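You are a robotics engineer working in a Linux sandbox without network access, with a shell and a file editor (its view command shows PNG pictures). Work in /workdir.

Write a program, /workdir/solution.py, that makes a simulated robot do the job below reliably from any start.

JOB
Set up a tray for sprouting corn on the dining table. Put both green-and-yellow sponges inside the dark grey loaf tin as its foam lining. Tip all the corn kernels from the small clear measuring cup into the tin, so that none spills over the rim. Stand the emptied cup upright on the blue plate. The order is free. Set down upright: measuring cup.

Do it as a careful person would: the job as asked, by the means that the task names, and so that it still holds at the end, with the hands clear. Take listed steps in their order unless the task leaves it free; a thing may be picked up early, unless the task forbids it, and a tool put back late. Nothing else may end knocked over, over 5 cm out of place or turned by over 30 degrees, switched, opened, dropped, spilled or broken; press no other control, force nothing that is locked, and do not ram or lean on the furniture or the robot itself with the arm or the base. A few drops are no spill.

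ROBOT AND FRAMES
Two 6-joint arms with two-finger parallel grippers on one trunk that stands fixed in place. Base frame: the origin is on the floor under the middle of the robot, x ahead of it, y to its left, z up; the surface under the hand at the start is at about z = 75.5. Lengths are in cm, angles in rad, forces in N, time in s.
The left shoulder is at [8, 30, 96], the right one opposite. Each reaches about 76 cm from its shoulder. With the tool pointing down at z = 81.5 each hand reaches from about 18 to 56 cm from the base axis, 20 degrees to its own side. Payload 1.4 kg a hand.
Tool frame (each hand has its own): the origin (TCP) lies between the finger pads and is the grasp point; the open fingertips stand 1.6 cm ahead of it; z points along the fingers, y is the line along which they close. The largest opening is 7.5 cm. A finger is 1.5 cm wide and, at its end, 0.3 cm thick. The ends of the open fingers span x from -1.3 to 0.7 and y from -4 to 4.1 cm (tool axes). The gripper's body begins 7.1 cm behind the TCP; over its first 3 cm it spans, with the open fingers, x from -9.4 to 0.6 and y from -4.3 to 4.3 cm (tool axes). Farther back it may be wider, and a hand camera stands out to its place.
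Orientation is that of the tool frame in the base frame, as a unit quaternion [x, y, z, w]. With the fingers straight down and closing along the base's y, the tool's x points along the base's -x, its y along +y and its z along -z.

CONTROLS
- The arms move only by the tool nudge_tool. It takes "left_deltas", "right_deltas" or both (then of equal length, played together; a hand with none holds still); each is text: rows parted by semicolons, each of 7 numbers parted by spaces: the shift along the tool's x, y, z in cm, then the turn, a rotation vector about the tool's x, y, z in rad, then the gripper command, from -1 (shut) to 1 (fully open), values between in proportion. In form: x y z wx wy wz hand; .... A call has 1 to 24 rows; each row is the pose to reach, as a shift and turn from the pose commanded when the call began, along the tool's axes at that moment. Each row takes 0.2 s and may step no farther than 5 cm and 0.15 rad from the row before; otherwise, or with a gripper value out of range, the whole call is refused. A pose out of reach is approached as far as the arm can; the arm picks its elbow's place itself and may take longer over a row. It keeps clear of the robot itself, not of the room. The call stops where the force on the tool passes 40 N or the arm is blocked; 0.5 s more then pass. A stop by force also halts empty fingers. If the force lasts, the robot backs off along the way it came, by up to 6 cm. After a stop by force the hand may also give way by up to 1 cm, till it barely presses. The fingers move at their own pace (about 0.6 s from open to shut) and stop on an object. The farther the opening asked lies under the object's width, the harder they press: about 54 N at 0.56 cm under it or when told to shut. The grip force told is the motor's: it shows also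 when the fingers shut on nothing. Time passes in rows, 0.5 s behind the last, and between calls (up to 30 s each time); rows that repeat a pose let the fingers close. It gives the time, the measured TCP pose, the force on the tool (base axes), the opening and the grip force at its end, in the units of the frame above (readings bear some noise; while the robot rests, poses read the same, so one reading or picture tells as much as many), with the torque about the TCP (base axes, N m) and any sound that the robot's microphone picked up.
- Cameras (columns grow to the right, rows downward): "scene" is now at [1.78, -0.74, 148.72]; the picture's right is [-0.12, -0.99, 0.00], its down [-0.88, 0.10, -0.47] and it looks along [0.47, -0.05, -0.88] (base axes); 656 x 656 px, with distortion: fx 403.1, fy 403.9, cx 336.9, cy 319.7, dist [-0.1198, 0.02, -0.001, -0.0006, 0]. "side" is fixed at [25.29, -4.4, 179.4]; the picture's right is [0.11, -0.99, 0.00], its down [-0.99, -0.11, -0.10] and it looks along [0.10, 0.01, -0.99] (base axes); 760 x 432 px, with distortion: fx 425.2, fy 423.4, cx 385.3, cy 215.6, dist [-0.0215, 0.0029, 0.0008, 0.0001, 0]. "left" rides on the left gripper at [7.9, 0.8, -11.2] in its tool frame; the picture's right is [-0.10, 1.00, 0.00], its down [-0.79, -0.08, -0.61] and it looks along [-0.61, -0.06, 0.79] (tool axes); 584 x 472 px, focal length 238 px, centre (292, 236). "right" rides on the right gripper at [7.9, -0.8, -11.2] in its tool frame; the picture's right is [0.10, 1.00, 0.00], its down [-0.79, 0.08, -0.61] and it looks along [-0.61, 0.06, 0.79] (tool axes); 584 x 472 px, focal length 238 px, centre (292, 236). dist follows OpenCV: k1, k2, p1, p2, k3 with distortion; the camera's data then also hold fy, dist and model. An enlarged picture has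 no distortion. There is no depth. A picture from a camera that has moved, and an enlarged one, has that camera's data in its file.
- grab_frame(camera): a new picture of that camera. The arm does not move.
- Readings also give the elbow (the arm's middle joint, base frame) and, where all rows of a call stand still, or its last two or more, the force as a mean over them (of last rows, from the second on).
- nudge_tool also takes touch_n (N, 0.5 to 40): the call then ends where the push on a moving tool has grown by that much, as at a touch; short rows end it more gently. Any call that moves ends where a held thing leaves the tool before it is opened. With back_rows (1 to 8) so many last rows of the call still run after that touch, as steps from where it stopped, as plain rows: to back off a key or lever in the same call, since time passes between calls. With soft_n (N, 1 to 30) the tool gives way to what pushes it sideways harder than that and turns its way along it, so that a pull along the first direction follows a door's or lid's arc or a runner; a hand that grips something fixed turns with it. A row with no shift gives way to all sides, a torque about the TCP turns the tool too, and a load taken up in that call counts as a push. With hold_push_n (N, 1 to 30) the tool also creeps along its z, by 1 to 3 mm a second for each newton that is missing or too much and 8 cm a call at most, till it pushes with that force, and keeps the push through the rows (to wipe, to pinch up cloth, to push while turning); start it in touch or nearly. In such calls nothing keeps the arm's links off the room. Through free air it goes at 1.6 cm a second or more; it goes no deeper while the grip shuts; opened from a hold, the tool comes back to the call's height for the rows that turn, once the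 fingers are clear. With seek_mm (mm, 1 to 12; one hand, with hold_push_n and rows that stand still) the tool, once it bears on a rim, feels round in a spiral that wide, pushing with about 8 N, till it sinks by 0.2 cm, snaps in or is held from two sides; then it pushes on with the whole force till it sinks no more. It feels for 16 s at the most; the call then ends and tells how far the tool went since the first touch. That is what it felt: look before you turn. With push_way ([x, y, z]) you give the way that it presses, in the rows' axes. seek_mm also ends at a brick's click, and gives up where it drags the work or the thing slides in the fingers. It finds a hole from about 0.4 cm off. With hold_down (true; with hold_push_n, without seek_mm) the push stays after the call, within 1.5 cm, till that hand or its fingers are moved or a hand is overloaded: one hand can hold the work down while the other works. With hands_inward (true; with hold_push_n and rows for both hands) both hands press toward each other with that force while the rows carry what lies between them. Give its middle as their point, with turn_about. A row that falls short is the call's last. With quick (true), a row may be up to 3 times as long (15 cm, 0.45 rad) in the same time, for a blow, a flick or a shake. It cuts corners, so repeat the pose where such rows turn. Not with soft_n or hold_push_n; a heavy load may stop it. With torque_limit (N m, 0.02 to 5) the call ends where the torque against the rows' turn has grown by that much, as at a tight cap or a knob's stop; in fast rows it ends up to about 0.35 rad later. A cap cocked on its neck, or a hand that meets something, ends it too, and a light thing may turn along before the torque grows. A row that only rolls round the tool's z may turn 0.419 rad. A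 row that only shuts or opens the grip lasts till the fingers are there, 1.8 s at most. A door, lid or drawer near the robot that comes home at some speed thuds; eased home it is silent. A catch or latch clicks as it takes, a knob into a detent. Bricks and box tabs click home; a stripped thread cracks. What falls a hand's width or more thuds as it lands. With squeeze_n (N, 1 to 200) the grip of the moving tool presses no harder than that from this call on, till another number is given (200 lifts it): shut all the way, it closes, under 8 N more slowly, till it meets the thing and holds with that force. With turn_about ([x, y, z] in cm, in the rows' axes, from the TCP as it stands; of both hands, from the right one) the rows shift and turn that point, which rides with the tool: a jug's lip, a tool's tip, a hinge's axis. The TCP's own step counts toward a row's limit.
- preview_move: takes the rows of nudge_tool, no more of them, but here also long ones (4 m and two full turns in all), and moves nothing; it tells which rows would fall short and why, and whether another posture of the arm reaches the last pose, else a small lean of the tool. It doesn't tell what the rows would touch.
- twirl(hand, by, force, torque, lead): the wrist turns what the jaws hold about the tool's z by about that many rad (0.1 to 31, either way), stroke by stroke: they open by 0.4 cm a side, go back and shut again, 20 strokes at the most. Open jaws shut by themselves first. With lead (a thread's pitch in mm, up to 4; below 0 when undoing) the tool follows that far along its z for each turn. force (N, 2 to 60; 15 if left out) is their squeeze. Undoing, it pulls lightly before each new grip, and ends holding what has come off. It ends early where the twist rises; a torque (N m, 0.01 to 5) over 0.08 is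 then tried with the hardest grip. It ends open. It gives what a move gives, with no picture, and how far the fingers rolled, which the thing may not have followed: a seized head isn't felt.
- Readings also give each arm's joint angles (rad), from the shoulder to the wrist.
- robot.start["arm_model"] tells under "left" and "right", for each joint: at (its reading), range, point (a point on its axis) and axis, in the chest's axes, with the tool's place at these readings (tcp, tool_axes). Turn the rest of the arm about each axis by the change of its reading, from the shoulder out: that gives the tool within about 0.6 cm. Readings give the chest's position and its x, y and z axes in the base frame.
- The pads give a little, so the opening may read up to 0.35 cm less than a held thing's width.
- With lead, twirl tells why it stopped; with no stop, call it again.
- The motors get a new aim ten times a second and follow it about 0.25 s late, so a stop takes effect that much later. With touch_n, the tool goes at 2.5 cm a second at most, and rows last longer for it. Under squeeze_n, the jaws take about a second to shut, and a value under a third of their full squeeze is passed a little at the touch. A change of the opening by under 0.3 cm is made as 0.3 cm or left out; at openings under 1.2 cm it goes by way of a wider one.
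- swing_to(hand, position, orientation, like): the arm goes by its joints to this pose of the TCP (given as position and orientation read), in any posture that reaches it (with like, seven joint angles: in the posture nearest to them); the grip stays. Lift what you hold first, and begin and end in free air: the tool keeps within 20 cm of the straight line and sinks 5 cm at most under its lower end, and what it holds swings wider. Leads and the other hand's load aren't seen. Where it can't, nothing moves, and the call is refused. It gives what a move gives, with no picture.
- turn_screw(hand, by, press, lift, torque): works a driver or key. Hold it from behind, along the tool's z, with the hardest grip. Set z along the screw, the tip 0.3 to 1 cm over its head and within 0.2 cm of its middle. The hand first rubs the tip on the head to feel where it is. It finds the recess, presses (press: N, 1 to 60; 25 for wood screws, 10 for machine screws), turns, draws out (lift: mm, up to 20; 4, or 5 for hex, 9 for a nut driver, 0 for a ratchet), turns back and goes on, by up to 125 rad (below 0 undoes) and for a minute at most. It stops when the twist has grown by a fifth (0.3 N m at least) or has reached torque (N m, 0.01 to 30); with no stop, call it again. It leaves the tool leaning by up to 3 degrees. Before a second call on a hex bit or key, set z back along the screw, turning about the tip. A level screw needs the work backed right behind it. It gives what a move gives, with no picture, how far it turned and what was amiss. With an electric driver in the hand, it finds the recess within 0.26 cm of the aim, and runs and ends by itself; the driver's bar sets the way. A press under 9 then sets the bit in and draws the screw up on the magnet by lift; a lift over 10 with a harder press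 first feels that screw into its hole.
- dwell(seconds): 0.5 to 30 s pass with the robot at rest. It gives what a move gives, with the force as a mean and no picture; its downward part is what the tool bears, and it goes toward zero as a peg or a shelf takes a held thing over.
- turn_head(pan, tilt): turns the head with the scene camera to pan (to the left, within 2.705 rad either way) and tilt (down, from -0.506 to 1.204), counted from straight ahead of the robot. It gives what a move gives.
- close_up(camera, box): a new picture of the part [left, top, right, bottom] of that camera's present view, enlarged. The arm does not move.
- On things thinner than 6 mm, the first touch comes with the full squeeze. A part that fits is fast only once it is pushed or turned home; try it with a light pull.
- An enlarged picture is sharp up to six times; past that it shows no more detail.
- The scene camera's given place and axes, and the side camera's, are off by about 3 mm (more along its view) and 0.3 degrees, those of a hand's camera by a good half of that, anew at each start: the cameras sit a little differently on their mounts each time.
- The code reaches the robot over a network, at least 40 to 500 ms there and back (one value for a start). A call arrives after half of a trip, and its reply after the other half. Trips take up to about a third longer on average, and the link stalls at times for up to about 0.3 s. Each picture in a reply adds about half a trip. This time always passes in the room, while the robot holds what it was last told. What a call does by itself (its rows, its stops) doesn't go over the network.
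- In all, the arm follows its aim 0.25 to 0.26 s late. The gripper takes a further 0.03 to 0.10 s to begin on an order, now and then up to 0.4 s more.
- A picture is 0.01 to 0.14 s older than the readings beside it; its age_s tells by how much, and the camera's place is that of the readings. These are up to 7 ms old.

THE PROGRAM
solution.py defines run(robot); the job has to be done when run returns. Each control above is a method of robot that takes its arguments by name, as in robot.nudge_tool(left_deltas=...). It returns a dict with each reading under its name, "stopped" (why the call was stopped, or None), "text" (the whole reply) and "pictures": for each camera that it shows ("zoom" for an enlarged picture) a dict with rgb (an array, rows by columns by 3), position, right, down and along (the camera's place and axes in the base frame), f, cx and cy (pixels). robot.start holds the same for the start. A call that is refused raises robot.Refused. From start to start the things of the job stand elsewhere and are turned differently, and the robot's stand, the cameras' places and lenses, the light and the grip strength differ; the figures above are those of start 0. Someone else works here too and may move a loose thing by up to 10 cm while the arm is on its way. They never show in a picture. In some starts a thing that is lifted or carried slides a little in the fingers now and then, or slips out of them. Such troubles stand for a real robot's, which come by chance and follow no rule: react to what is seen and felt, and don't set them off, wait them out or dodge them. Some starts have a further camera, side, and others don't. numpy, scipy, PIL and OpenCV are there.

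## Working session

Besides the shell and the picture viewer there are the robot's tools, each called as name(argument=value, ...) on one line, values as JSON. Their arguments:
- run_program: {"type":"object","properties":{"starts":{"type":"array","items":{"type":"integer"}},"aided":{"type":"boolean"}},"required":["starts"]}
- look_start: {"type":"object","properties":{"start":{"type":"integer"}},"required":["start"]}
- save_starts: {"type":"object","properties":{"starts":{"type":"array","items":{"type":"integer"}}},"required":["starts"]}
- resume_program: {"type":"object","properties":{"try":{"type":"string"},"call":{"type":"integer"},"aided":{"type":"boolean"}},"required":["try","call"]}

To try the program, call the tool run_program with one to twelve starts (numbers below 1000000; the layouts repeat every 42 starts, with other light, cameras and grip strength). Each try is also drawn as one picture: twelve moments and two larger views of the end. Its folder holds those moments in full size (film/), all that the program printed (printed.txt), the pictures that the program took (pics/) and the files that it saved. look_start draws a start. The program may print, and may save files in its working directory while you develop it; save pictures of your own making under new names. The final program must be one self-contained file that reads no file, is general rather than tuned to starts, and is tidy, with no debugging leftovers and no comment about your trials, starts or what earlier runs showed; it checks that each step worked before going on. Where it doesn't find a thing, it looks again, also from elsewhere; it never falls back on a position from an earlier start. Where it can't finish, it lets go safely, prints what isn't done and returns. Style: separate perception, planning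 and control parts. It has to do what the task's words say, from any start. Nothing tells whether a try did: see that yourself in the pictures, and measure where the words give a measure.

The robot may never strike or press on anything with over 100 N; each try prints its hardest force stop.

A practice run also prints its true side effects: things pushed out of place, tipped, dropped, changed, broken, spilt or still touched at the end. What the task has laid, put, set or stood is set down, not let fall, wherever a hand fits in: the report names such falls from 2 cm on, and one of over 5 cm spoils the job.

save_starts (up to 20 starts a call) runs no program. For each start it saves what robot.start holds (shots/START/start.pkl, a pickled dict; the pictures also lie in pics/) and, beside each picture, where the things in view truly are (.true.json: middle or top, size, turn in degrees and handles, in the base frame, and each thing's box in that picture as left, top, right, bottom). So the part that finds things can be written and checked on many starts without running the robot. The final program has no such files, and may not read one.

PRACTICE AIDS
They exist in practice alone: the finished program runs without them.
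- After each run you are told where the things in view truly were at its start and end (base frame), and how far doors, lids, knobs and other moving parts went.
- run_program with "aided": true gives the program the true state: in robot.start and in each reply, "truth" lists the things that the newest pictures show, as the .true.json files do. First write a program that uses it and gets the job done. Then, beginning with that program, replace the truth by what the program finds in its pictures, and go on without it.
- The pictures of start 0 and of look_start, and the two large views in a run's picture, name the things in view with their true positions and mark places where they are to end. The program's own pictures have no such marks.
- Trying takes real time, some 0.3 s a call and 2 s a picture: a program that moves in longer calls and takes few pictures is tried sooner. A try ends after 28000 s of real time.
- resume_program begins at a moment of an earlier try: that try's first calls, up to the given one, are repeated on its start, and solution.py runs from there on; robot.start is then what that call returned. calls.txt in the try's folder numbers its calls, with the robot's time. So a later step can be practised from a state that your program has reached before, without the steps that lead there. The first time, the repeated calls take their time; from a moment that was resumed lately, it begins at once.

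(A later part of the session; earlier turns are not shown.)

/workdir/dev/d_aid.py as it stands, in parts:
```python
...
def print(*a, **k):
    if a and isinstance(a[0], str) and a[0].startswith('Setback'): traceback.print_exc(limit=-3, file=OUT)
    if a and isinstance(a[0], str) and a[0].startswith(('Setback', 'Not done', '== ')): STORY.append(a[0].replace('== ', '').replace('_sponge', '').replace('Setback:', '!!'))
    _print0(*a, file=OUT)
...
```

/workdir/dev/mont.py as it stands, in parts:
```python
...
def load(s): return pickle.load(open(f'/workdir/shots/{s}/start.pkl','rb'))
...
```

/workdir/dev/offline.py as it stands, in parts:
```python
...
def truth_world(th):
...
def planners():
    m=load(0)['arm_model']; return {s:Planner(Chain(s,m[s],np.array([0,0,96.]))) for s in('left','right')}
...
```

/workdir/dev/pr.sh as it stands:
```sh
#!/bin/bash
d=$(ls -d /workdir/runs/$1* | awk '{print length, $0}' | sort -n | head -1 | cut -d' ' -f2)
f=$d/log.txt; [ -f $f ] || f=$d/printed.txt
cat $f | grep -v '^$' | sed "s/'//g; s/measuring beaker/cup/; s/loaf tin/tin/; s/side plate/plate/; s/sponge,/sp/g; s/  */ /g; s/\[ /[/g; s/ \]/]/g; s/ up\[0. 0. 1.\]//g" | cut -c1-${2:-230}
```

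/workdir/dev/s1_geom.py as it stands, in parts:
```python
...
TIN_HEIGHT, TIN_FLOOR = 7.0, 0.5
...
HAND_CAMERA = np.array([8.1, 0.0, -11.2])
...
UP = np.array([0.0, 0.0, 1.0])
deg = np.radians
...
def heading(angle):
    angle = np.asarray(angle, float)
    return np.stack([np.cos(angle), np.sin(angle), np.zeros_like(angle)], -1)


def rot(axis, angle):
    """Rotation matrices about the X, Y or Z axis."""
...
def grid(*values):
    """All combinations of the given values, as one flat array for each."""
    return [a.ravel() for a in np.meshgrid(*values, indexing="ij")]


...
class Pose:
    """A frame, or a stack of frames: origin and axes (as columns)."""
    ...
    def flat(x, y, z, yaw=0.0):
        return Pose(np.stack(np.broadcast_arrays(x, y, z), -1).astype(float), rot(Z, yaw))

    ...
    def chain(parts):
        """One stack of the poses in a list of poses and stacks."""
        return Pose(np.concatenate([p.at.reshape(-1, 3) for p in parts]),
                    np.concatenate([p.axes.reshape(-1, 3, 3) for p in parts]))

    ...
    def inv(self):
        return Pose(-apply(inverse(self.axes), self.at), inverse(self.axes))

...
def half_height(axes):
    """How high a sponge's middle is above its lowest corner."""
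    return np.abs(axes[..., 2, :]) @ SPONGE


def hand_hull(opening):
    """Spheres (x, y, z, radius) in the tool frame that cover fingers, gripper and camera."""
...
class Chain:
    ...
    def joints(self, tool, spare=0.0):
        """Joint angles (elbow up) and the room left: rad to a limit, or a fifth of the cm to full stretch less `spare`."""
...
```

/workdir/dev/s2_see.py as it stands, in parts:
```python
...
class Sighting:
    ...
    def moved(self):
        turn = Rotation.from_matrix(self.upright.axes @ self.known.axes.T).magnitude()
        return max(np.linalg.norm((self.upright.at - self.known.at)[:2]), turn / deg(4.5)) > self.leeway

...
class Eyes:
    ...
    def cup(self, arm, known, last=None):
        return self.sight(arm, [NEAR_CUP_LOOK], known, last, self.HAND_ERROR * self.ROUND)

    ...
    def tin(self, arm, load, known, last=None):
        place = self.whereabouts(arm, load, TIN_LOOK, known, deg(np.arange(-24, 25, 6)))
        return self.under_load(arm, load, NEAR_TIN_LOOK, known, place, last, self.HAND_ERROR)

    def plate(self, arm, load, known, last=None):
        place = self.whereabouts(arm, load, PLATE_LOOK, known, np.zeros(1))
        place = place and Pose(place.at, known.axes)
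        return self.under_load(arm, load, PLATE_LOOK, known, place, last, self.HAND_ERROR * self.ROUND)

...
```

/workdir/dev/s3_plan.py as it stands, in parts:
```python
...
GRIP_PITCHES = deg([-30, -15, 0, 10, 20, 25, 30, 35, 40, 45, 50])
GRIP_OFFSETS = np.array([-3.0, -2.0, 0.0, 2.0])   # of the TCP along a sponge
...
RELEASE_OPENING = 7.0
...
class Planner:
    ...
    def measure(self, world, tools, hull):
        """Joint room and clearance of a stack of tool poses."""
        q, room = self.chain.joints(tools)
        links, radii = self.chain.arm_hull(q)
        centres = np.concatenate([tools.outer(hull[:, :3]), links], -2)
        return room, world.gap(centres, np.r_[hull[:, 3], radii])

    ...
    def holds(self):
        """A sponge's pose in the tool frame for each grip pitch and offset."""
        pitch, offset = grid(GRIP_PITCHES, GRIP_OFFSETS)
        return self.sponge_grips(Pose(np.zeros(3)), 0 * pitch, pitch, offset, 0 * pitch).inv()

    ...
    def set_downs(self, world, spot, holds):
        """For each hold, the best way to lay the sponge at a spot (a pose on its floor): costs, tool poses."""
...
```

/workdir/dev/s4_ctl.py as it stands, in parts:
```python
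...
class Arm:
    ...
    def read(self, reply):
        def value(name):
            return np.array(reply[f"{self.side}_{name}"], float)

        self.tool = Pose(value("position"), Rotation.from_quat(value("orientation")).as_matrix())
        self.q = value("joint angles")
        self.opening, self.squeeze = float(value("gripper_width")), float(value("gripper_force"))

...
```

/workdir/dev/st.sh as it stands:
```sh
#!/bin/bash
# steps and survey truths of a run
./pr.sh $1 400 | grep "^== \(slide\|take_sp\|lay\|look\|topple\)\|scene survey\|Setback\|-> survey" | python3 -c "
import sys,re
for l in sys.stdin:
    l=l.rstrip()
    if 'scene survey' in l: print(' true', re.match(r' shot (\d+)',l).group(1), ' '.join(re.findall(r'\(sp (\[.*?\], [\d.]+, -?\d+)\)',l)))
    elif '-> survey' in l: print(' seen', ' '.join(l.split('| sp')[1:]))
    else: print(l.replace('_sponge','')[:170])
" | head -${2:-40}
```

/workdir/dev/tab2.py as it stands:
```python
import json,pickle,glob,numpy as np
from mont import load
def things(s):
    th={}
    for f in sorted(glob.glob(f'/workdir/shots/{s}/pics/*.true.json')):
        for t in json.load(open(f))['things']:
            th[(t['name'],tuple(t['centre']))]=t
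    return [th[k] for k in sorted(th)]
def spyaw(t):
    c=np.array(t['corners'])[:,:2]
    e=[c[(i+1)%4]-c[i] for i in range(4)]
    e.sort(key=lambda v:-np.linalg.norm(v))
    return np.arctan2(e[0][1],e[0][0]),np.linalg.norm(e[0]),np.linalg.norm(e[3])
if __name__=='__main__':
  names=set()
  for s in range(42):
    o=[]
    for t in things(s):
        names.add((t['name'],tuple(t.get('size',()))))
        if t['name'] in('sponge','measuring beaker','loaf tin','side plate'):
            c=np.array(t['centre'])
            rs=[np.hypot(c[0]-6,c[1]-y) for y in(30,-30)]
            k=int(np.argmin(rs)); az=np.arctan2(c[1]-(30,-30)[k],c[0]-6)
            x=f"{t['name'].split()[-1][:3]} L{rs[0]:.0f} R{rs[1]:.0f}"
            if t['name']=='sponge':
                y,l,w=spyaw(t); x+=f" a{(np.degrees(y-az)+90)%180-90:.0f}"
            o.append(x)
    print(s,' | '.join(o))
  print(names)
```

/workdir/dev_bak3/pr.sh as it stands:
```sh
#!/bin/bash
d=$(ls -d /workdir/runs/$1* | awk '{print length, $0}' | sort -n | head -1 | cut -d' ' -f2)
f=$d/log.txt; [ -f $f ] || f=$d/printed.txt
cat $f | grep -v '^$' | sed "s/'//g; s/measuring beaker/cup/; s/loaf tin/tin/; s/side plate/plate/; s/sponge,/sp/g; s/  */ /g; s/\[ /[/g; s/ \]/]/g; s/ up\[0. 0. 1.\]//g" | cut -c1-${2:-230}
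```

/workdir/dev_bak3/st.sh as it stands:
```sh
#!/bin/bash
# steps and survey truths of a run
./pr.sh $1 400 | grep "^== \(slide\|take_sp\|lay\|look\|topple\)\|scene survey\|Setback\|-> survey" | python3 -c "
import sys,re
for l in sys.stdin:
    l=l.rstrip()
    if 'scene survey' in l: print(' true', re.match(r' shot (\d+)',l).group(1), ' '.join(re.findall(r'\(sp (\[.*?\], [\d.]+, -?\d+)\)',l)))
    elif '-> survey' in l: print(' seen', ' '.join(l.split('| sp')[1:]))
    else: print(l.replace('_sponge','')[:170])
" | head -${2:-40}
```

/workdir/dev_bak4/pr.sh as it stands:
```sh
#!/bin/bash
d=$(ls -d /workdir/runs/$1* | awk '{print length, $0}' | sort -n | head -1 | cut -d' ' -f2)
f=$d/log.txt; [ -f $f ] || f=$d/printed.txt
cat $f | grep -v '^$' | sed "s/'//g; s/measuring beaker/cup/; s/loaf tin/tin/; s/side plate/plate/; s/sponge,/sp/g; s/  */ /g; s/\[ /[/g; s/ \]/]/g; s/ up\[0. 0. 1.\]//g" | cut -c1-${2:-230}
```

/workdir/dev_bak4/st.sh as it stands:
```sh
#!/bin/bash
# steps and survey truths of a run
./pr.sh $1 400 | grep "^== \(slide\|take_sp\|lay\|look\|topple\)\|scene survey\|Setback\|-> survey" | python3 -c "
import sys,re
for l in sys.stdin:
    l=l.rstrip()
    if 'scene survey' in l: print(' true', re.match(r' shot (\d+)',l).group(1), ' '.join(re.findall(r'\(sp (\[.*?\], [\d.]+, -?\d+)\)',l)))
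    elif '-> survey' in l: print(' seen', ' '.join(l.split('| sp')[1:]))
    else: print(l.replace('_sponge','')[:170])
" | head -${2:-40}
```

```bash
cd /workdir/dev; ./st.sh 037_start213; ./pr.sh 037_start213 330 | grep "shot 4[1-9]\|shot 5[0-5]" | grep -v zoom | sed 's/(tin[^)]*), //; s/, (cup.*//' | cut -c1-170; (timeout 560 python3 t16.py 0 1 3 6 8 10 12 15 17 18 21 > /tmp/o1.txt &  timeout 560 python3 t16.py 23 26 27 28 33 38 40 5 24 25 34 36 > /tmp/o2.txt; wait); cat /tmp/o1.txt /tmp/o2.txt | sed 's/([0-9.]*s)//g; s/hid[0-9.]*//g'
```

```text
 true 3 [43.9, -4.3, 77.1], 78.7, -148 [75.3, 6.6, 77.1], 78.7, 112
 seen  [75.06 6.11 77.1] yaw113   [43.88 -4.73 77.1] yaw32
== take ([43.88 -4.73 77.1] yaw32, [43.88 -4.73 78.35] yaw-148 up[0.49 0.31 -0.82])
== lay ([0.67 0. 1.12] yaw180 up[-0.54 0. -0.84])
 true 22 [59.8, -12.7, 78.0], 79.8, 131 [75.3, 6.6, 77.1], 78.7, 112
 seen  [75.06 6.11 77.1] yaw113   [60.2 -13.2 77.71] yaw132 up[-0.06 -0.07 1.]
== slide ([75.06 6.11 77.1] yaw113, Slide above=True from [74.7 7.34 79.58] to [64.7 11.41 79.58] end [65.8 9.88 77.1] yaw113)
 true 30 [59.8, -12.7, 78.0], 79.8, 131 [66.3, 11.1, 77.1], 78.7, -71
 seen  [66.08 10.55 77.1] yaw110   [60.21 -13.21 77.72] yaw132 up[-0.06 -0.07 1.]
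== slide ([66.08 10.55 77.1] yaw110, Slide above=True from [66.97 10. 80.] to [62.62 12.03 80.] end [62.45 12.24 77.1] yaw110)
 true 37 [59.8, -12.7, 78.0], 79.8, 131 [62.8, 13.0, 77.1], 78.7, 110
 seen  [62.6 12.49 77.1] yaw110   [60.23 -13.21 77.71] yaw132 up[-0.05 -0.08 1.]
== take ([62.6 12.49 77.1] yaw110, [61.9 14.37 78.19] yaw110 up[0.27 -0.72 -0.64])
== lay ([-1.18 0. 2.13] yaw-0 up[-0.75 -0. -0.66])
 true 56 [59.8, -12.7, 78.0], 79.8, 131 [66.3, -7.0, 78.1], 80.3, 131
 seen  [60.19 -13.18 77.73] yaw132 up[-0.06 -0.08 1.]   [66.87 -7.53 77.6] yaw133 up[-0.1 0.03 0.99]
 true 74 [59.8, -12.7, 78.0], 79.8, 131 [66.3, -7.0, 78.1], 80.3, 131
 seen  [60.18 -13.18 77.73] yaw132 up[-0.06 -0.08 1.]   [66.86 -7.52 77.6] yaw134 up[-0.1 0.03 0.99]
 shot 41 left sponge [(sp [59.8, -12.7, 78.0], 79.8, 131), (sp [62.8, 13.0, 77.1], 78.7, 110)
 shot 42 left sponge [(sp [59.8, -12.7, 78.0], 79.8, 131), (sp [62.8, 13.0, 77.1], 78.7, 110)
 shot 43 left sponge [(sp [59.8, -12.7, 78.0], 79.8, 131), (sp [62.8, 13.0, 77.1], 78.7, 110)
 shot 44 left sponge [(sp [59.8, -12.7, 78.0], 79.8, 131), (sp [62.8, 13.0, 77.1], 78.7, 110)
 shot 45 left held_sponge [(sp [59.8, -12.7, 78.0], 79.8, 131), (sp [62.4, 12.9, 85.6], 87.3, 111)
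 shot 46 left held_sponge [(sp [59.8, -12.7, 78.0], 79.8, 131), (sp [65.1, -6.4, 91.7], 93.5, 132)
 shot 47 scene tin [(sp [59.8, -12.7, 78.0], 79.8, 131), (sp [65.1, -6.4, 91.6], 93.5, 132)
 shot 48 left tin [(sp [59.8, -12.7, 78.0], 79.8, 131), (sp [65.1, -6.4, 91.6], 93.5, 132)
 shot 49 left held_sponge [(sp [59.8, -12.7, 78.0], 79.8, 131), (sp [66.2, -6.9, 87.0], 89.0, 134)
 shot 50 scene tin [(sp [59.8, -12.7, 78.0], 79.8, 131), (sp [66.2, -6.9, 87.0], 89.0, 134)
 shot 51 left tin [(sp [59.8, -12.7, 78.0], 79.8, 131), (sp [66.2, -6.9, 87.0], 89.0, 134)
 shot 52 left held_sponge [(sp [59.8, -12.7, 78.0], 79.8, 131), (sp [66.0, -6.8, 85.0], 87.0, 135)
 shot 53 scene tin [(sp [59.8, -12.7, 78.0], 79.8, 131), (sp [66.0, -6.8, 85.0], 87.0, 135)
 shot 54 left tin [(sp [59.8, -12.7, 78.0], 79.8, 131), (sp [66.0, -6.8, 85.0], 87.0, 135)
 shot 55 left sponge_in_hand [(sp [59.8, -12.7, 78.0], 79.8, 131), (sp [66.3, -7.0, 78.1], 80.3, 131)
0 r carry 1.9/1.8 tilt35 u4 yaw90 z2.5  | l drag [-7.  2.] 0   | l drag [-2. 10.] 0   | l push [ 3. -2.] -50   | l carry 1.1/0.9 tilt45 u-5 yaw-90 z2.5 
1 r carry 1.9/1.8 tilt30 u4 yaw-90 z2.5  | l drag [-9.  3.] 0   | l carry 1.8/0.9 tilt45 u-4 yaw90 z2.5 
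3 r carry 8.3/7.5 tilt45 u4 yaw90 z2.5  | l drag [-9.  4.] 0   | l drag [-4.  2.] 0   | l carry 6.2/6.0 tilt50 u-4 yaw89 z4.2 
6 l carry 1.8/1.8 tilt30 u4 yaw90 z2.5  | l drag [-7.  7.] 0   | l drag [-6. -3.] 0   | l carry 1.6/0.8 tilt40 u-4 yaw90 z2.5 
8 r carry 1.9/1.8 tilt35 u4 yaw90 z2.5  | l drag [-6.  3.] 0   | l carry 1.1/0.9 tilt45 u-5 yaw90 z2.5 
10 l carry 1.9/1.8 tilt40 u4 yaw-90 z2.5  | l push [-1. -3.] 35   | l drag [-6.  8.] 0   | l carry 2.4/0.9 tilt50 u-5 yaw90 z3.1 
12 l carry 1.9/1.8 tilt40 u4 yaw-90 z2.5  | l push [ 0. -6.] 65   | l drag [-7.  7.] 0   | l carry 1.9/0.9 tilt50 u-5 yaw90 z3.1 
15 l carry 1.8/1.8 tilt30 u4 yaw-90 z2.5  | l carry 2.0/0.9 tilt45 u-4 yaw90 z2.5 
17 r carry 2.5/2.2 tilt40 u-4 yaw-90 z2.5  | l push [-2. -3.] 35   | l drag [-8.  5.] 0   | l carry 3.9/1.4 tilt46 u5 yaw-90 z2.5 
18 l carry 8.5/8.3 tilt50 u-4 yaw89 z4.2  | l drag [-9.  4.] 0   | l push [2. 4.] -50   | l carry 4.5/2.0 tilt50 u4 yaw-90 z3.9 
21 r carry 1.9/1.8 tilt35 u4 yaw90 z2.5  | l drag [-7.  7.] 0   | l carry 2.7/0.9 tilt50 u-5 yaw90 z3.1 
23 l carry 1.9/1.8 tilt40 u4 yaw-90 z2.5  | l drag [-10.   2.] 0   | l carry 1.1/0.9 tilt45 u-5 yaw-90 z2.5 
26 l carry 2.7/2.5 tilt40 u4 yaw90 z2.5  | l drag [-9.  4.] 0   | l carry 2.1/1.7 tilt50 u-4 yaw-90 z3.2 
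27 l carry 1.9/1.8 tilt40 u-4 yaw-90 z2.5  | l drag [-9.  4.] 0   | l carry 1.1/0.9 tilt45 u5 yaw-90 z2.5 
28 l carry 1.9/1.8 tilt40 u4 yaw90 z2.5  | l drag [-5.  9.] 0   | l carry 1.8/0.9 tilt50 u-5 yaw-90 z3.1 
33 l carry 1.9/1.8 tilt35 u4 yaw90 z2.5  | l drag [-6.  8.] 0   | l drag [-7.  1.] 0   | l carry 1.1/0.9 tilt40 u-5 yaw-90 z2.5 
38 l carry 1.9/1.8 tilt40 u4 yaw90 z2.5  | l drag [-7.  7.] 0   | l carry 1.1/0.9 tilt45 u-5 yaw90 z2.5 
40 r carry 2.8/2.7 tilt40 u4 yaw90 z2.5  | l drag [-8.  6.] 0   | l drag [-6.  4.] 0   | l carry 3.3/1.8 tilt50 u-4 yaw-90 z3.1 
5 r push [ 1. -3.] 35   | r carry 3.1/3.0 tilt40 u4 yaw-90 z2.5  | r drag [-6. -8.] 0   | r drag [-2. -3.] 0   | r carry 2.8/1.9 tilt40 u-5 yaw0 z3.4 
24 r carry 4.3/3.0 tilt25 u-4 yaw-90 z2.8  | r drag [-9. -4.] 0   | r drag [-1. -7.] 0   | r carry 5.7/0.8 tilt51 u6 yaw-90 z3.1 
25 r push [ 1. -3.] 35   | r carry 3.1/3.0 tilt40 u4 yaw-90 z2.5  | r push [1. 3.] -35   | r drag [-9. -4.] 0   | r carry 3.5/1.9 tilt40 u-5 yaw0 z3.3 
34 r carry 3.1/3.0 tilt40 u4 yaw-90 z2.5  | r drag [-10.  -2.] 0   | r push [ 3. -0.] -35   | r drag [-4.  2.] 0   | r carry 3.3/1.9 tilt40 u-4 yaw89 z3.5 
36 r carry 3.0/3.0 tilt20 u4 yaw-90 z2.5  | r drag [-1. -4.] 0   | r carry 2.8/1.9 tilt40 u-5 yaw0 z3.4 
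```

```bash
cd /workdir/dev; cat > t50.py <<'E'
from offline import *
PL=planners()
for s in map(int,sys.argv[1:]):
    w=truth_world(things(s)); print(s,'tin',w.tin.at,round(np.degrees(w.tin.yaw)),'cup',w.cup.at,'plate',w.plate.at,[(x.at[:2],round(np.degrees(x.yaw))) for x in w.sponges])
    w.sponges=()
    pitches, offsets = grid(GRIP_PITCHES, GRIP_OFFSETS)
    for u,yaw,bed in [(-5.8,90,.4),(-4.4,90,.4),(-2,90,.4),(0,90,.4),(2,90,.4),(4.4,90,.4),(5.8,90,.4),(-5.3,0,0),(0,0,0),(5.3,0,0)]:
        spot=w.tin@Pose.flat(u,0,TIN_FLOOR+bed,deg(yaw)); o=f'  u{u} yaw{yaw} {spot.at[:2]}'
        for side,p in PL.items():
            c,t=p.set_downs(w,spot,p.holds()); k=c.argmin()
            if np.isfinite(c[k]):
                e=t[k]@p.holds()[k]
                o+=f' | {side} {c[k]:.1f} pitch{np.degrees(pitches[k]):.0f} off{offsets[k]} fall{e.at[2]-spot.at[2]-1.6:.1f} room{p.chain.joints(t[k])[1]:.2f}'
            else: o+=f' | {side} -'
        print(o)
E
python3 t50.py 3 18 26 40 5
```

```text
3 tin [ 62.9 -10.   75.5] -139 cup [ 52.1 -26.   75.5] plate [ 33.9 -18.4  75.5] [(array([43.9, -4.3]), -148), (array([75.3,  6.6]), 112)]
  u-5.8 yaw90 [67.28 -6.19] | left 6.7 pitch50 off-2.0 fall2.0 room0.32 | right -
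  u-4.4 yaw90 [66.22 -7.11] | left 5.6 pitch50 off0.0 fall1.7 room0.17 | right -
  u-2 yaw90 [64.41 -8.69] | left 3.1 pitch50 off0.0 fall1.3 room0.23 | right -
  u0 yaw90 [ 62.9 -10. ] | left 2.5 pitch50 off0.0 fall1.3 room0.35 | right -
  u2 yaw90 [ 61.39 -11.31] | left 2.5 pitch50 off0.0 fall1.3 room0.46 | right 1.1 pitch50 off2.0 fall0.3 room0.38
  u4.4 yaw90 [ 59.58 -12.89] | left 1.7 pitch50 off2.0 fall0.6 room0.20 | right 0.1 pitch50 off2.0 fall-0.0 room0.42
  u5.8 yaw90 [ 58.52 -13.81] | left 3.2 pitch45 off0.0 fall1.0 room0.27 | right 2.0 pitch45 off-3.0 fall1.3 room0.48
  u-5.3 yaw0 [66.9  -6.52] | left - | right 5.6 pitch40 off0.0 fall2.0 room0.47
  u0 yaw0 [ 62.9 -10. ] | left - | right 2.4 pitch50 off-3.0 fall1.2 room0.84
  u5.3 yaw0 [ 58.9  -13.48] | left - | right 1.8 pitch35 off-3.0 fall1.2 room0.60
18 tin [66.7 -3.3 75.5] -134 cup [ 50.8 -23.   75.5] plate [ 29.1 -13.6  75.5] [(array([45.5,  5.7]), -34), (array([79.8, 16.8]), 66)]
  u-5.8 yaw90 [70.73  0.87] | left 6.7 pitch50 off-2.0 fall2.0 room0.32 | right -
  u-4.4 yaw90 [69.76 -0.13] | left 5.4 pitch50 off0.0 fall1.7 room0.20 | right -
  u-2 yaw90 [68.09 -1.86] | left 2.9 pitch50 off0.0 fall1.3 room0.26 | right -
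  u0 yaw90 [66.7 -3.3] | left 2.5 pitch50 off0.0 fall1.3 room0.40 | right -
  u2 yaw90 [65.31 -4.74] | left 2.2 pitch50 off2.0 fall1.0 room0.23 | right -
  u4.4 yaw90 [63.64 -6.47] | left 1.2 pitch50 off2.0 fall0.6 room0.27 | right -
  u5.8 yaw90 [62.67 -7.47] | left 2.8 pitch45 off0.0 fall1.0 room0.34 | right 10.8 pitch50 off-2.0 fall3.4 room0.18
  u-5.3 yaw0 [70.38  0.51] | left - | right -
  u0 yaw0 [66.7 -3.3] | left - | right 5.2 pitch50 off-3.0 fall1.3 room0.28
  u5.3 yaw0 [63.02 -7.11] | left - | right 2.4 pitch50 off-3.0 fall1.2 room0.57
26 tin [63.   2.1 75.5] -141 cup [ 46.6 -20.7  75.5] plate [26.6 -9.5 75.5] [(array([40. ,  9.7]), 88), (array([74.2, 18.9]), -56)]
  u-5.8 yaw90 [67.51  5.75] | left 2.0 pitch50 off0.0 fall1.0 room0.42 | right -
  u-4.4 yaw90 [66.42  4.87] | left 0.8 pitch50 off2.0 fall0.6 room0.53 | right -
  u-2 yaw90 [64.55  3.36] | left 0.4 pitch50 off2.0 fall-0.0 room0.30 | right -
  u0 yaw90 [63.   2.1] | left 0.0 pitch45 off0.0 fall-0.0 room0.53 | right -
  u2 yaw90 [61.45  0.84] | left 0.0 pitch45 off0.0 fall-0.0 room0.72 | right -
  u4.4 yaw90 [59.58 -0.67] | left 0.0 pitch40 off0.0 fall-0.0 room0.59 | right -
  u5.8 yaw90 [58.49 -1.55] | left 1.1 pitch40 off0.0 fall0.3 room0.52 | right -
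  u-5.3 yaw0 [67.12  5.44] | left - | right 8.4 pitch50 off0.0 fall3.0 room0.18
  u0 yaw0 [63.   2.1] | left - | right 4.2 pitch50 off-3.0 fall1.3 room0.66
  u5.3 yaw0 [58.88 -1.24] | left - | right 2.3 pitch45 off-3.0 fall1.2 room0.59
40 tin [60.8 -8.5 75.5] -135 cup [ 48.2 -21.1  75.5] plate [ 31.8 -16.4  75.5] [(array([45.1, -1.8]), 145), (array([77.6,  3.6]), 40)]
  u-5.8 yaw90 [64.9 -4.4] | left 2.6 pitch45 off0.0 fall1.0 room0.41 | right -
  u-4.4 yaw90 [63.91 -5.39] | left 0.9 pitch50 off2.0 fall0.6 room0.32 | right -
  u-2 yaw90 [62.21 -7.09] | left 0.8 pitch50 off2.0 fall0.6 room0.44 | right -
  u0 yaw90 [60.8 -8.5] | left 0.8 pitch50 off2.0 fall0.6 room0.53 | right 1.1 pitch50 off2.0 fall0.3 room0.36
  u2 yaw90 [59.39 -9.91] | left 0.8 pitch50 off2.0 fall0.6 room0.61 | right 0.6 pitch50 off2.0 fall-0.0 room0.32
  u4.4 yaw90 [ 57.69 -11.61] | left 0.8 pitch50 off2.0 fall0.6 room0.68 | right 0.0 pitch40 off0.0 fall-0.0 room0.60
  u5.8 yaw90 [ 56.7 -12.6] | left 1.9 pitch40 off0.0 fall1.0 room0.42 | right 1.2 pitch35 off-3.0 fall0.6 room0.55
  u-5.3 yaw0 [64.55 -4.75] | left - | right 4.2 pitch45 off-3.0 fall2.0 room0.41
  u0 yaw0 [60.8 -8.5] | left - | right 2.3 pitch45 off-3.0 fall1.2 room0.70
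  u5.3 yaw0 [ 57.05 -12.25] | left - | right 1.8 pitch35 off-3.0 fall1.2 room0.73
5 tin [ 57.  -24.   75.5] -180 cup [ 40.4 -27.7  75.5] plate [ 31.  -12.   75.5] [(array([58.4, -7.2]), 120), (array([ 77.5, -29.1]), 175)]
  u-5.8 yaw90 [ 62.8 -24. ] | left - | right -
  u-4.4 yaw90 [ 61.4 -24. ] | left - | right -
  u-2 yaw90 [ 59. -24.] | left - | right 0.8 pitch35 off2.0 fall0.3 room0.54
  u0 yaw90 [ 57. -24.] | left - | right 0.4 pitch40 off2.0 fall-0.0 room0.40
  u2 yaw90 [ 55. -24.] | left - | right 0.0 pitch35 off2.0 fall-0.0 room0.51
  u4.4 yaw90 [ 52.6 -24. ] | left - | right 0.0 pitch10 off-3.0 fall-0.0 room0.56
  u5.8 yaw90 [ 51.2 -24. ] | left - | right 0.9 pitch25 off0.0 fall0.3 room0.42
  u-5.3 yaw0 [ 62.3 -24. ] | left - | right 2.0 pitch40 off-3.0 fall1.2 room0.87
  u0 yaw0 [ 57. -24.] | left - | right 1.5 pitch25 off-3.0 fall1.2 room0.53
  u5.3 yaw0 [ 51.7 -24. ] | left - | right 1.5 pitch20 off-3.0 fall1.2 room0.59
```

```bash
cd /workdir/dev; cat > t51.py <<'E'
import re,glob,sys,numpy as np
lo=int(sys.argv[1]) if len(sys.argv)>1 else 26
rows=[]
V=lambda s:np.array([float(x) for x in s.replace(',',' ').split()])
for d in sorted(glob.glob('/workdir/runs/0*_start*')):
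    name=d.split('/')[-1]
    if int(name[:3])<lo: continue
    try: L=open(d+'/log.txt').read().split('\n')
    except: continue
    mode=None
    for l in L:
        m=re.match(r' t[\d.]+ (\w+) n\d+ at\[(.*?)\] off\[(.*?)\].* w([\d.]+) .*room(-?[\d.]+)',l)
        if m:
            tool=V(m.group(2)); w=float(m.group(4))
            if mode=='release_sponge' and rel is None and w>6.7: rel=tool; room=float(m.group(5))
        if l.startswith('== '):
            mode=l.split()[1]
            if mode=='take_sponge':
                a=re.findall(r'\[(.*?)\]',l); 
                g=V(a[-2]); sp=V(a[0]); up=V(a[-1]); nominal=(np.linalg.norm((g-sp)[:2]),sp[2]-g[2],np.degrees(np.arccos(-up[2])))
            if mode=='release_sponge':
                rel=None; a=re.findall(r'\[(.*?)\]',l); h=V(a[0]); up=V(a[1]); up=up*-np.sign(up[2]); est=(h@up, abs(h[0]*up[2]-h[2]*up[0]))
        if l.startswith('  shot'):
            sp=[V(x) for x in re.findall(r"\('sponge', \[(.*?)\]",l)]
            if not sp: continue
            if mode=='lay_sponge' and 'held_sponge' in l:
                s=min(sp,key=lambda s:np.linalg.norm(s-tool)); dz=s[2]-tool[2]; dh=np.linalg.norm((s-tool)[:2]); 
            if mode=='release_sponge' and 'sponge_in_hand' in l and rel is not None:
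                s=min(sp,key=lambda s:np.linalg.norm(s-rel)); rows.append((rel[2]+dz-s[2],name,int(name.split('start')[1])%42,nominal,dz,dh,est,room,s[2])); rel=None; mode=None
rows.sort(key=lambda r:-r[0])
print(len(rows),np.quantile([r[0] for r in rows],[.25,.5,.75,.9]).round(1))
for r in rows[:int(sys.argv[2]) if len(sys.argv)>2 else 22]: print(f'{r[0]:.1f} {r[1]} L{r[2]} pitch{r[3][2]:.0f} off{r[3][0]:.1f} true{r[5]:.1f} est{r[6][1]:.1f} | dz nom{r[3][1]:.1f} true{r[4]:.1f} est{r[6][0]:.1f} room{r[7]} z{r[8]}')
print('deeper than nominal',np.quantile([r[4]-r[3][1] for r in rows],[.1,.5,.9]).round(2),'est',np.quantile([r[6][0]-r[3][1] for r in rows],[.1,.5,.9]).round(2))
E
python3 t51.py 26
```

```text
118 [0.  0.3 0.9 1.7]
3.7 029_start87 L3 pitch40 off0.0 true0.4 est0.5 | dz nom-1.2 true-1.1 est-1.1 room0.28 z77.5
3.3 026_start60 L18 pitch50 off3.0 true3.0 est3.8 | dz nom-1.1 true-1.6 est-1.2 room1.03 z77.5
3.2 026_start47 L5 pitch41 off2.0 true1.4 est2.3 | dz nom-1.4 true-2.6 est-2.3 room0.89 z77.5
2.9 037_start213 L3 pitch50 off2.0 true1.9 est2.9 | dz nom-1.1 true-0.6 est-0.6 room0.45 z78.1
2.8 029_start102 L18 pitch50 off0.0 true0.7 est0.8 | dz nom-1.1 true-1.3 est-1.3 room0.92 z78.0
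2.7 029_start118 L34 pitch40 off3.0 true2.4 est2.9 | dz nom-1.2 true-2.6 est-1.3 room0.91 z77.5
2.7 029_start102 L18 pitch50 off0.0 true1.2 est0.9 | dz nom-1.1 true-1.2 est-1.1 room0.65 z78.1
2.6 026_start45 L3 pitch50 off0.0 true0.1 est1.1 | dz nom-1.1 true-1.7 est-1.9 room0.47 z78.0
2.4 026_start82 L40 pitch50 off2.0 true2.0 est0.9 | dz nom-1.1 true-2.3 est-2.0 room0.5 z78.1
2.3 029_start89 L5 pitch40 off3.0 true2.6 est2.9 | dz nom-1.2 true-2.5 est-1.6 room0.88 z77.5
2.0 035_start76 L34 pitch40 off3.0 true2.7 est3.2 | dz nom-1.2 true-2.5 est-1.3 room0.86 z77.5
1.8 026_start68 L26 pitch50 off2.0 true1.7 est1.7 | dz nom-1.1 true-1.5 est-1.2 room0.42 z78.0
1.7 029_start109 L25 pitch35 off3.0 true2.3 est3.0 | dz nom-1.2 true-2.2 est-1.2 room0.55 z77.5
1.7 032_start63 L21 pitch50 off2.0 true2.4 est2.8 | dz nom-1.1 true-1.6 est-1.5 room1.06 z78.0
1.7 026_start67 L25 pitch40 off3.0 true2.3 est3.1 | dz nom-1.2 true-2.3 est-2.1 room0.91 z77.5
1.6 026_start68 L26 pitch40 off0.0 true0.2 est0.5 | dz nom-1.2 true-1.5 est-1.7 room0.42 z78.1
1.6 030_start129 L3 pitch50 off0.0 true0.2 est1.0 | dz nom-1.1 true-1.3 est-1.2 room0.09 z78.0
1.4 027_start43 L1 pitch45 off0.0 true1.1 est0.3 | dz nom-1.2 true-3.1 est-2.4 room0.66 z78.0
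1.4 035_start78 L36 pitch40 off3.0 true3.2 est3.4 | dz nom-1.2 true-2.7 est-1.3 room1.21 z77.5
1.4 027_start43 L1 pitch35 off0.0 true0.5 est0.4 | dz nom-1.2 true-1.4 est-1.6 room0.56 z78.0
1.4 029_start108 L24 pitch50 off0.0 true0.6 est0.8 | dz nom-1.2 true-1.5 est-1.6 room0.29 z78.0
1.4 026_start60 L18 pitch50 off2.0 true2.3 est1.9 | dz nom-1.1 true-1.5 est-1.9 room0.49 z79.7
deeper than nominal [-1.16 -0.3   0.4 ] est [-0.76 -0.24  0.02]
```

```bash
cd /workdir/dev; for r in 029_start87 026_start60 026_start47 029_start118; do echo "#### $r"; ./st.sh $r | grep "^== \(take\|lay\)" | cut -c1-130; ./pr.sh $r 200 | grep -v "zoom\| fits" | grep -B5 -A2 "== release_sponge" | grep "^ t\|==" | cut -c1-150; done
```

```text
#### 029_start87
== take ([43.88 -4.16 77.1] yaw32, [43.88 -4.16 78.31] yaw-148 up[0.54 0.34 -0.77])
== lay ([0.62 -0. 1.21] yaw180 up[-0.62 0. -0.78])
== take ([61.35 14.81 77.1] yaw113, [61.35 14.81 78.26] yaw113 up[0.28 -0.65 -0.71])
== lay ([0.8 0. 1.12] yaw0 up[-0.72 0. -0.7])
 t39.0 right n5 at[66.9 -5.44 83.48] off[-0.25 -0.31 -1.05] [-0.5 1.1 0.] F[-9.6 -3.3 -1.2] w5.09 gf4.6 room0.21
 t40.5 right n5 at[67.31 -5.25 82.76] off[-0.09 -0.21 0.67] [-0.3 0.4 0.1] F[6.2 0.8 1.8] w5.09 gf4.9 room0.28
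== release_sponge ([0.31 -0. 1.2] yaw-180 up[-0.62 0. -0.79])
 t41.5 right n2 at[67.29 -5.22 82.72] off[-0.11 -0.18 0.63] [-0.4 0.5 0.1] F[-0.1 0.5 1.8] w5.09 gf4.6 room0.28
 t42.5 right n1 at[67.37 -5.22 82.33] off[-0.03 -0.18 0.24] [-0.1 0.2 0.1] F[1.6 -0.2 0.7] w6.98 gf0.0 room0.28
 t157.2 left n5 at[59.39 -13.77 84.45] off[0.29 0.25 1.02] [-0.2 -0.5 -0.1] F[7.1 -5.8 0.5] w5.06 gf3.9 room0.31
 t159.1 left n6 at[59.19 -13.77 80.77] off[0.25 0.21 1.05] [-0.2 -0.6 0.] F[4.7 -1.8 1.3] w5.06 gf4.7 room0.34
== release_sponge ([0.67 0. 1.11] yaw0 up[-0.69 0. -0.72])
 t160.1 left n2 at[59.2 -13.77 80.74] off[0.26 0.21 1.02] [-0.2 -0.6 0.] F[-0.5 0.9 1.6] w5.06 gf4.6 room0.34
 t161.1 left n1 at[59.17 -13.79 80.61] off[0.23 0.19 0.89] [-0.2 -0.5 -0.1] F[-3.6 2.9 2.1] w6.96 gf0.1 room0.34
#### 026_start60
== take ([45.72 5.06 77.1] yaw146, [43.24 6.76 78.19] yaw146 up[0.63 -0.43 -0.64])
== lay ([-1.16 -0. 3.25] yaw0 up[-0.77 -0. -0.64])
== take ([74.52 26.01 77.1] yaw3, [72.52 25.9 78.19] yaw-177 up[0.76 0.04 -0.64])
== lay ([-0.25 0. 2.37] yaw180 up[-0.78 0. -0.63])
 t37.0 right n5 at[60.23 -9.18 85.26] off[0.14 -0.03 0.92] [-0. -0.9 -0.1] F[3.3 1.9 1.8] w4.86 gf5.3 room1.03
 t38.4 right n4 at[60.09 -9.43 82.38] off[-0. -0.08 0.36] [-0.1 -0. -0.3] F[-8.1 -2.4 1.1] w4.86 gf5.2 room1.03
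== release_sponge ([-1.52 -0. 3.68] yaw-0 up[-0.77 0. -0.64])
 t39.4 right n2 at[60.09 -9.42 82.41] off[-0. -0.07 0.39] [-0.1 -0. -0.3] F[-5.6 -1.7 1.4] w4.86 gf4.8 room1.03
 t41.3 right n1 at[60.07 -9.41 82.42] off[-0.02 -0.06 0.4] [-0.1 -0. -0.3] F[-0.1 0.8 1.] w6.97 gf0.2 room1.03
 t137.0 left n4 at[67.93 0.52 85.2] off[-0.15 -0.26 0.51] [0.1 -0.2 -0.5] F[3. -0.9 1.2] w4.91 gf4.1 room0.45
 t138.6 left n5 at[68.14 0.51 83.27] off[0.1 -0.4 1.59] [-0.5 -1.3 -0.4] F[-0.2 -0.3 2.7] w4.91 gf3.8 room0.49
== release_sponge ([0.32 0. 2.66] yaw180 up[-0.8 0. -0.6])
 t139.7 left n2 at[68.13 0.51 83.26] off[0.09 -0.4 1.58] [-0.5 -1.3 -0.4] F[0. 0.1 2.3] w4.91 gf4.2 room0.49
 t140.7 left n1 at[68.05 0.56 82.56] off[0.01 -0.35 0.88] [-0.3 -0.7 -0.5] F[-2.6 0.7 0.7] w7.02 gf0.1 room0.49
#### 026_start47
== take ([59.49 -9.42 77.1] yaw159, [59.49 -9.42 78.35] yaw159 up[0.54 -0.21 -0.82])
== lay ([0.7 0. 1.44] yaw0 up[-0.55 0. -0.84])
== take ([68.62 -37.18 77.1] yaw-5, [66.63 -37. 78.47] yaw171 up[0.65 0.01 -0.76])
== lay ([-0.16 -0.12 2.85] yaw-180 up[-0.64 0.09 -0.76])
 t71.4 right n6 at[53.08 -24.44 82.72] off[0.24 -0.07 0.59] [-0.5 -0.8 0.3] F[-0.8 0.1 1.] w5.09 gf4.6 room0.46
 t73.1 right n5 at[53.04 -24.32 79.9] off[0.32 0.03 0.85] [0. -1.3 0.4] F[-1. -0.3 2.6] w5.09 gf4.6 room0.49
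== release_sponge ([0.36 0. 1.74] yaw-0 up[-0.53 -0. -0.85])
 t74.2 right n2 at[53.01 -24.31 79.79] off[0.29 0.04 0.74] [0. -1.2 0.3] F[-1.8 0.6 2.1] w5.09 gf4.4 room0.49
 t75.3 right n1 at[53. -24.32 79.78] off[0.28 0.03 0.73] [0.1 -1. 0.2] F[-0.9 -0.3 1.8] w6.99 gf0.0 room0.49
 t182.7 right n5 at[60.42 -24.2 85.31] off[-0.23 0.47 -0.55] [0.2 1.2 0.3] F[1.5 0.4 -0.5] w5.05 gf3.4 room0.74
 t184.6 right n6 at[60.8 -24.38 83.23] off[0.18 0.39 0.82] [0.1 -0.5 0.2] F[-1.8 0.4 0.8] w5.05 gf3.1 room0.89
== release_sponge ([-0.39 -0.12 3.25] yaw180 up[-0.63 0.09 -0.77])
 t185.7 right n2 at[60.8 -24.39 83.23] off[0.18 0.38 0.82] [0.1 -0.5 0.2] F[-1.1 -0.2 1.] w5.05 gf3.1 room0.89
 t186.8 right n1 at[60.79 -24.39 83.22] off[0.17 0.38 0.81] [0.2 -0.5 0.3] F[-1.2 -0.2 1.5] w6.95 gf0.0 room0.89
#### 029_start118
== take ([52.4 -10.78 77.1] yaw168, [52.4 -10.78 78.31] yaw168 up[0.63 -0.13 -0.77])
== lay ([0.71 -0. 1.2] yaw0 up[-0.62 0. -0.78])
== take ([66.01 -36.25 77.1] yaw30, [63.4 -37.74 78.31] yaw-150 up[0.56 0.32 -0.77])
== lay ([-1.59 0. 2.92] yaw180 up[-0.64 -0. -0.77])
 t54.0 right n5 at[52.93 -24.91 84.56] off[0.12 0.2 0.61] [0.2 -0.5 0.] F[-3.2 0.7 0.8] w5.07 gf3.6 room0.44
 t56.3 right n7 at[52.61 -24.83 80.15] off[0.17 0.31 0.73] [0.6 -0.5 -0.1] F[-5.9 2.3 1.7] w5.07 gf3.6 room0.44
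== release_sponge ([0.46 -0. 1.41] yaw0 up[-0.61 0. -0.79])
 t57.7 right n2 at[52.62 -24.82 80.16] off[0.18 0.32 0.74] [0.6 -0.5 -0.1] F[-5.9 1.1 1.3] w5.07 gf3.7 room0.44
 t59.4 right n1 at[52.63 -24.66 80.27] off[0.19 0.48 0.85] [1. -0.5 0.] F[-1.4 0.6 -0.9] w6.97 gf0.0 room0.44
 t214.4 right n5 at[59.97 -23.6 85.09] off[-0.19 -0.23 -0.62] [-0.4 1.1 -0.] F[12.1 0.4 0.6] w5.06 gf3.4 room0.81
 t216.6 right n6 at[60.18 -23.51 83.] off[0.12 -0.12 0.8] [0. -0.7 -0.2] F[-1.8 -0.2 2.2] w5.06 gf3.7 room0.91
== release_sponge ([-1.41 -0. 2.9] yaw180 up[-0.64 -0. -0.77])
 t217.9 right n2 at[60.17 -23.5 83.] off[0.11 -0.11 0.8] [0. -0.7 -0.2] F[-1.2 -0.6 2.3] w5.06 gf3.6 room0.91
 t219.3 right n1 at[60.13 -23.45 82.84] off[0.07 -0.06 0.64] [-0.1 -0.7 -0.1] F[-1.6 -0.5 1.1] w6.96 gf0.0 room0.91
```

```bash
cd /workdir/runs/036_start213; sed -n '93,125p' calls.txt | tr '\n' ';'; python3 - <<'E'
import json,glob,numpy as np,cv2
ims=[]
for f in sorted(glob.glob('pics/*_left.json')):
    k=int(f[5:8])
    if 84<=k<=122:
        j=json.load(open(f)); print(k,np.round(j['position'],1),np.round(j['along'],2))
        if k>=93: im=cv2.imread(f.replace('.json','.png')); cv2.putText(im,str(k),(5,25),0,0.8,(0,255,255),2); ims.append(cv2.resize(im,(365,295)))
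ims=ims[:9]
while len(ims)%3: ims.append(ims[0]*0)
cv2.imwrite('/tmp/a.png',np.vstack([np.hstack(ims[i:i+3]) for i in range(0,len(ims),3)]))
E
```

```text
93 155.0 s grab_frame;94 155.4 s grab_frame;95 157.5 s nudge_tool;96 159.2 s nudge_tool;97 160.6 s nudge_tool;98 161.9 s nudge_tool;99 163.2 s nudge_tool;100 164.5 s nudge_tool;101 165.7 s nudge_tool;102 166.8 s nudge_tool;103 168.7 s nudge_tool;104 169.8 s nudge_tool;105 172.2 s nudge_tool;106 172.4 s grab_frame;107 178.1 s nudge_tool;108 179.3 s nudge_tool;109 179.5 s grab_frame;110 180.3 s close_up;111 180.7 s close_up;112 188.3 s nudge_tool;113 189.4 s nudge_tool;114 189.6 s grab_frame;115 191.7 s nudge_tool;116 191.9 s grab_frame;117 194.2 s nudge_tool;118 194.4 s grab_frame;119 197.3 s nudge_tool;120 199.3 s nudge_tool;121 199.5 s grab_frame;122 202.3 s nudge_tool;123 202.5 s grab_frame;124 202.9 s grab_frame;125 207.1 s nudge_tool;84 [60.4 24.8 86.7] [ 0.31 -0.95 -0.04]
86 [61.2 25.4 82.1] [ 0.28 -0.96 -0.04]
89 [61.1 25.7 79.6] [ 0.28 -0.96 -0.02]
91 [61.5 25.3 80.1] [ 0.28 -0.96 -0.07]
93 [61.1 24.6 80.3] [ 0.29 -0.94 -0.15]
97 [60.1 24.8 89.3] [ 0.29 -0.94 -0.16]
101 [56.6  5.5 92.1] [ 0.6  -0.79  0.13]
103 [56.6  5.4 92.1] [ 0.6  -0.79  0.13]
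105 [56.4  5.2 86.8] [ 0.61 -0.78  0.14]
107 [56.4  5.2 86.8] [ 0.61 -0.78  0.14]
109 [56.2  5.3 85.2] [ 0.62 -0.77  0.13]
111 [56.2  5.3 85.2] [ 0.62 -0.77  0.13]
```

View /tmp/a.png

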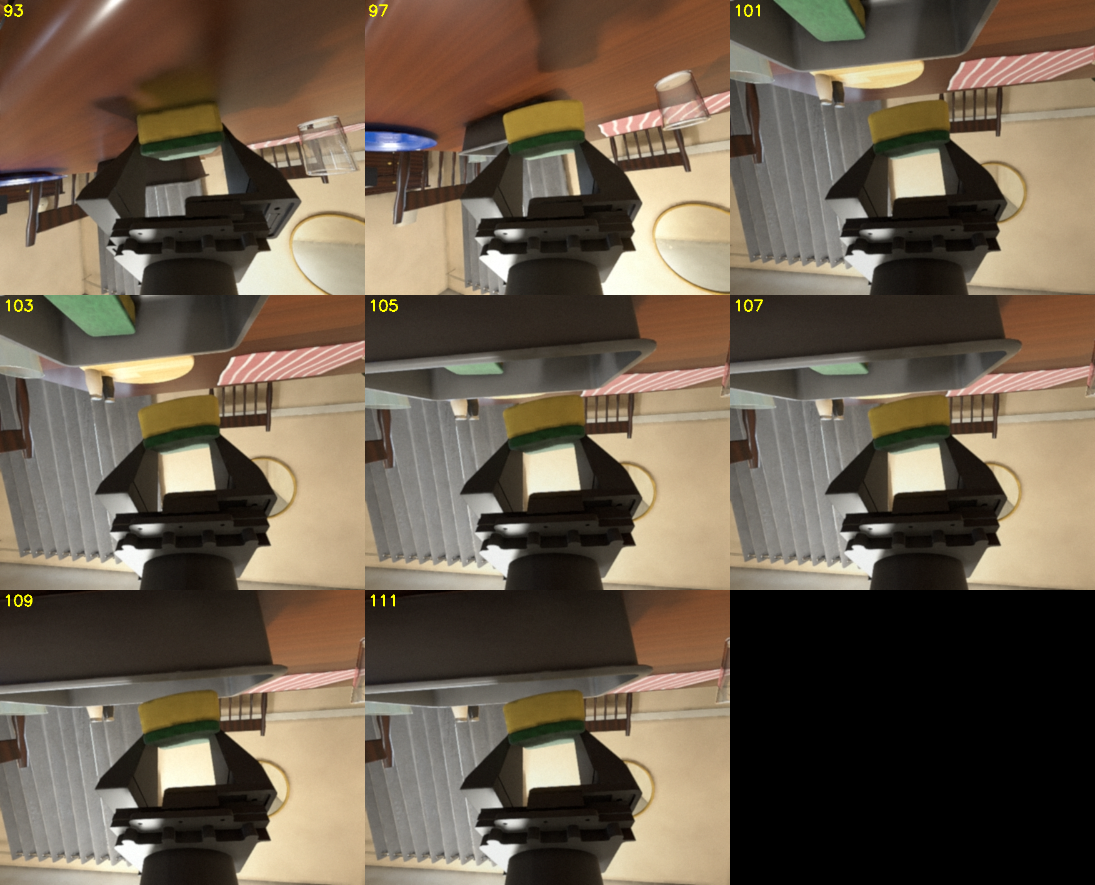

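```bash
cd /workdir/dev; cat > t52.py <<'E'
from offline import *
PL=planners()
s=int(sys.argv[1]); side=sys.argv[2]; u=float(sys.argv[3]); yaw=float(sys.argv[4])
w=truth_world(things(s)); w.sponges=(w.tin@Pose.flat(4.4,0,2.5,np.pi/2),); p=PL[side]
pitches, offsets = grid(GRIP_PITCHES, GRIP_OFFSETS); holds=p.holds()
hold,flip,tilt,lean,twist,shift=grid(np.flatnonzero(pitches>deg(34)),[0,np.pi],deg([0,-8,8,-16,16]),deg([0,-6,6]),deg([0,-7,7]),[0,-.4,.4])
spot=w.tin@Pose.flat(u,0,TIN_FLOOR+.4*(yaw>0),deg(yaw))
axes=rot(Z,spot.yaw+flip+twist)@rot(X,lean)@rot(Y,-tilt); h=half_height(axes)
rest=Pose(spot.at+h[:,None]*UP+shift[:,None]*heading(spot.yaw+flip),axes)@holds[hold].inv()
best=np.full(len(hold),np.inf); rm=np.zeros(len(hold))
ok=np.flatnonzero(p.chain.joints(rest.moved(2*UP))[1]>0)
for f in np.arange(3.6,-.1,-.2):
    room,gap=p.measure(w,rest[ok].moved(f*UP),hand_hull(RELEASE_OPENING))
    g=ok[gap>0.05]; best[g]=f+h[g]-1.6; rm[g]=room[gap>0.05]
for name,m in [('plain',(twist==0)&(shift==0)),('shift',twist==0),('all',twist==twist)]:
  for r in (0.1,0.3):
    ks=[k for k in np.argsort(best) if m[k] and rm[k]>r][:4]
    for k in ks: print(name,r,f'fall{best[k]:.1f} room{rm[k]:.2f} pitch{np.degrees(pitches[hold[k]]):.0f} off{offsets[hold[k]]} tilt{np.degrees(tilt[k]):.0f} lean{np.degrees(lean[k]):.0f} tw{np.degrees(twist[k]):.0f} sh{shift[k]} cam{(rest[k].axes@HAND_CAMERA)[2]:.0f}')
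E
python3 t52.py 3 left -4.4 90
```

```text
plain 0.1 fall1.0 room0.17 pitch50 off0.0 tilt8 lean6 tw0 sh0.0 cam-1
plain 0.1 fall1.2 room0.14 pitch50 off2.0 tilt16 lean0 tw0 sh0.0 cam-3
plain 0.1 fall1.2 room0.26 pitch45 off0.0 tilt16 lean0 tw0 sh0.0 cam-2
plain 0.1 fall1.6 room0.24 pitch50 off2.0 tilt16 lean6 tw0 sh0.0 cam-3
plain 0.3 fall1.8 room0.50 pitch50 off0.0 tilt16 lean0 tw0 sh0.0 cam-3
plain 0.3 fall2.0 room0.36 pitch45 off0.0 tilt16 lean6 tw0 sh0.0 cam-2
plain 0.3 fall2.0 room0.43 pitch50 off-2.0 tilt8 lean0 tw0 sh0.0 cam-1
plain 0.3 fall2.0 room0.33 pitch40 off-2.0 tilt16 lean0 tw0 sh0.0 cam-0
shift 0.1 fall1.0 room0.17 pitch50 off0.0 tilt8 lean6 tw0 sh0.0 cam-1
shift 0.1 fall1.0 room0.14 pitch50 off0.0 tilt8 lean0 tw0 sh-0.4 cam-1
shift 0.1 fall1.2 room0.14 pitch50 off2.0 tilt16 lean0 tw0 sh0.0 cam-3
shift 0.1 fall1.2 room0.21 pitch50 off2.0 tilt16 lean0 tw0 sh-0.4 cam-3
shift 0.3 fall1.4 room0.33 pitch45 off0.0 tilt16 lean0 tw0 sh-0.4 cam-2
shift 0.3 fall1.6 room0.31 pitch50 off2.0 tilt16 lean6 tw0 sh-0.4 cam-3
shift 0.3 fall1.6 room0.42 pitch50 off0.0 tilt16 lean0 tw0 sh0.4 cam-3
shift 0.3 fall1.8 room0.32 pitch50 off0.0 tilt16 lean-6 tw0 sh0.4 cam-3
all 0.1 fall1.0 room0.30 pitch50 off0.0 tilt8 lean6 tw7 sh-0.4 cam-1
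all 0.1 fall1.0 room0.15 pitch50 off0.0 tilt8 lean6 tw7 sh0.4 cam-1
all 0.1 fall1.0 room0.23 pitch50 off0.0 tilt8 lean6 tw7 sh0.0 cam-1
all 0.1 fall1.0 room0.17 pitch50 off0.0 tilt8 lean6 tw0 sh0.0 cam-1
all 0.3 fall1.0 room0.30 pitch50 off0.0 tilt8 lean6 tw7 sh-0.4 cam-1
all 0.3 fall1.2 room0.31 pitch50 off2.0 tilt16 lean0 tw7 sh-0.4 cam-3
all 0.3 fall1.4 room0.36 pitch45 off0.0 tilt16 lean0 tw7 sh0.0 cam-2
all 0.3 fall1.4 room0.33 pitch45 off0.0 tilt16 lean0 tw0 sh-0.4 cam-2
```

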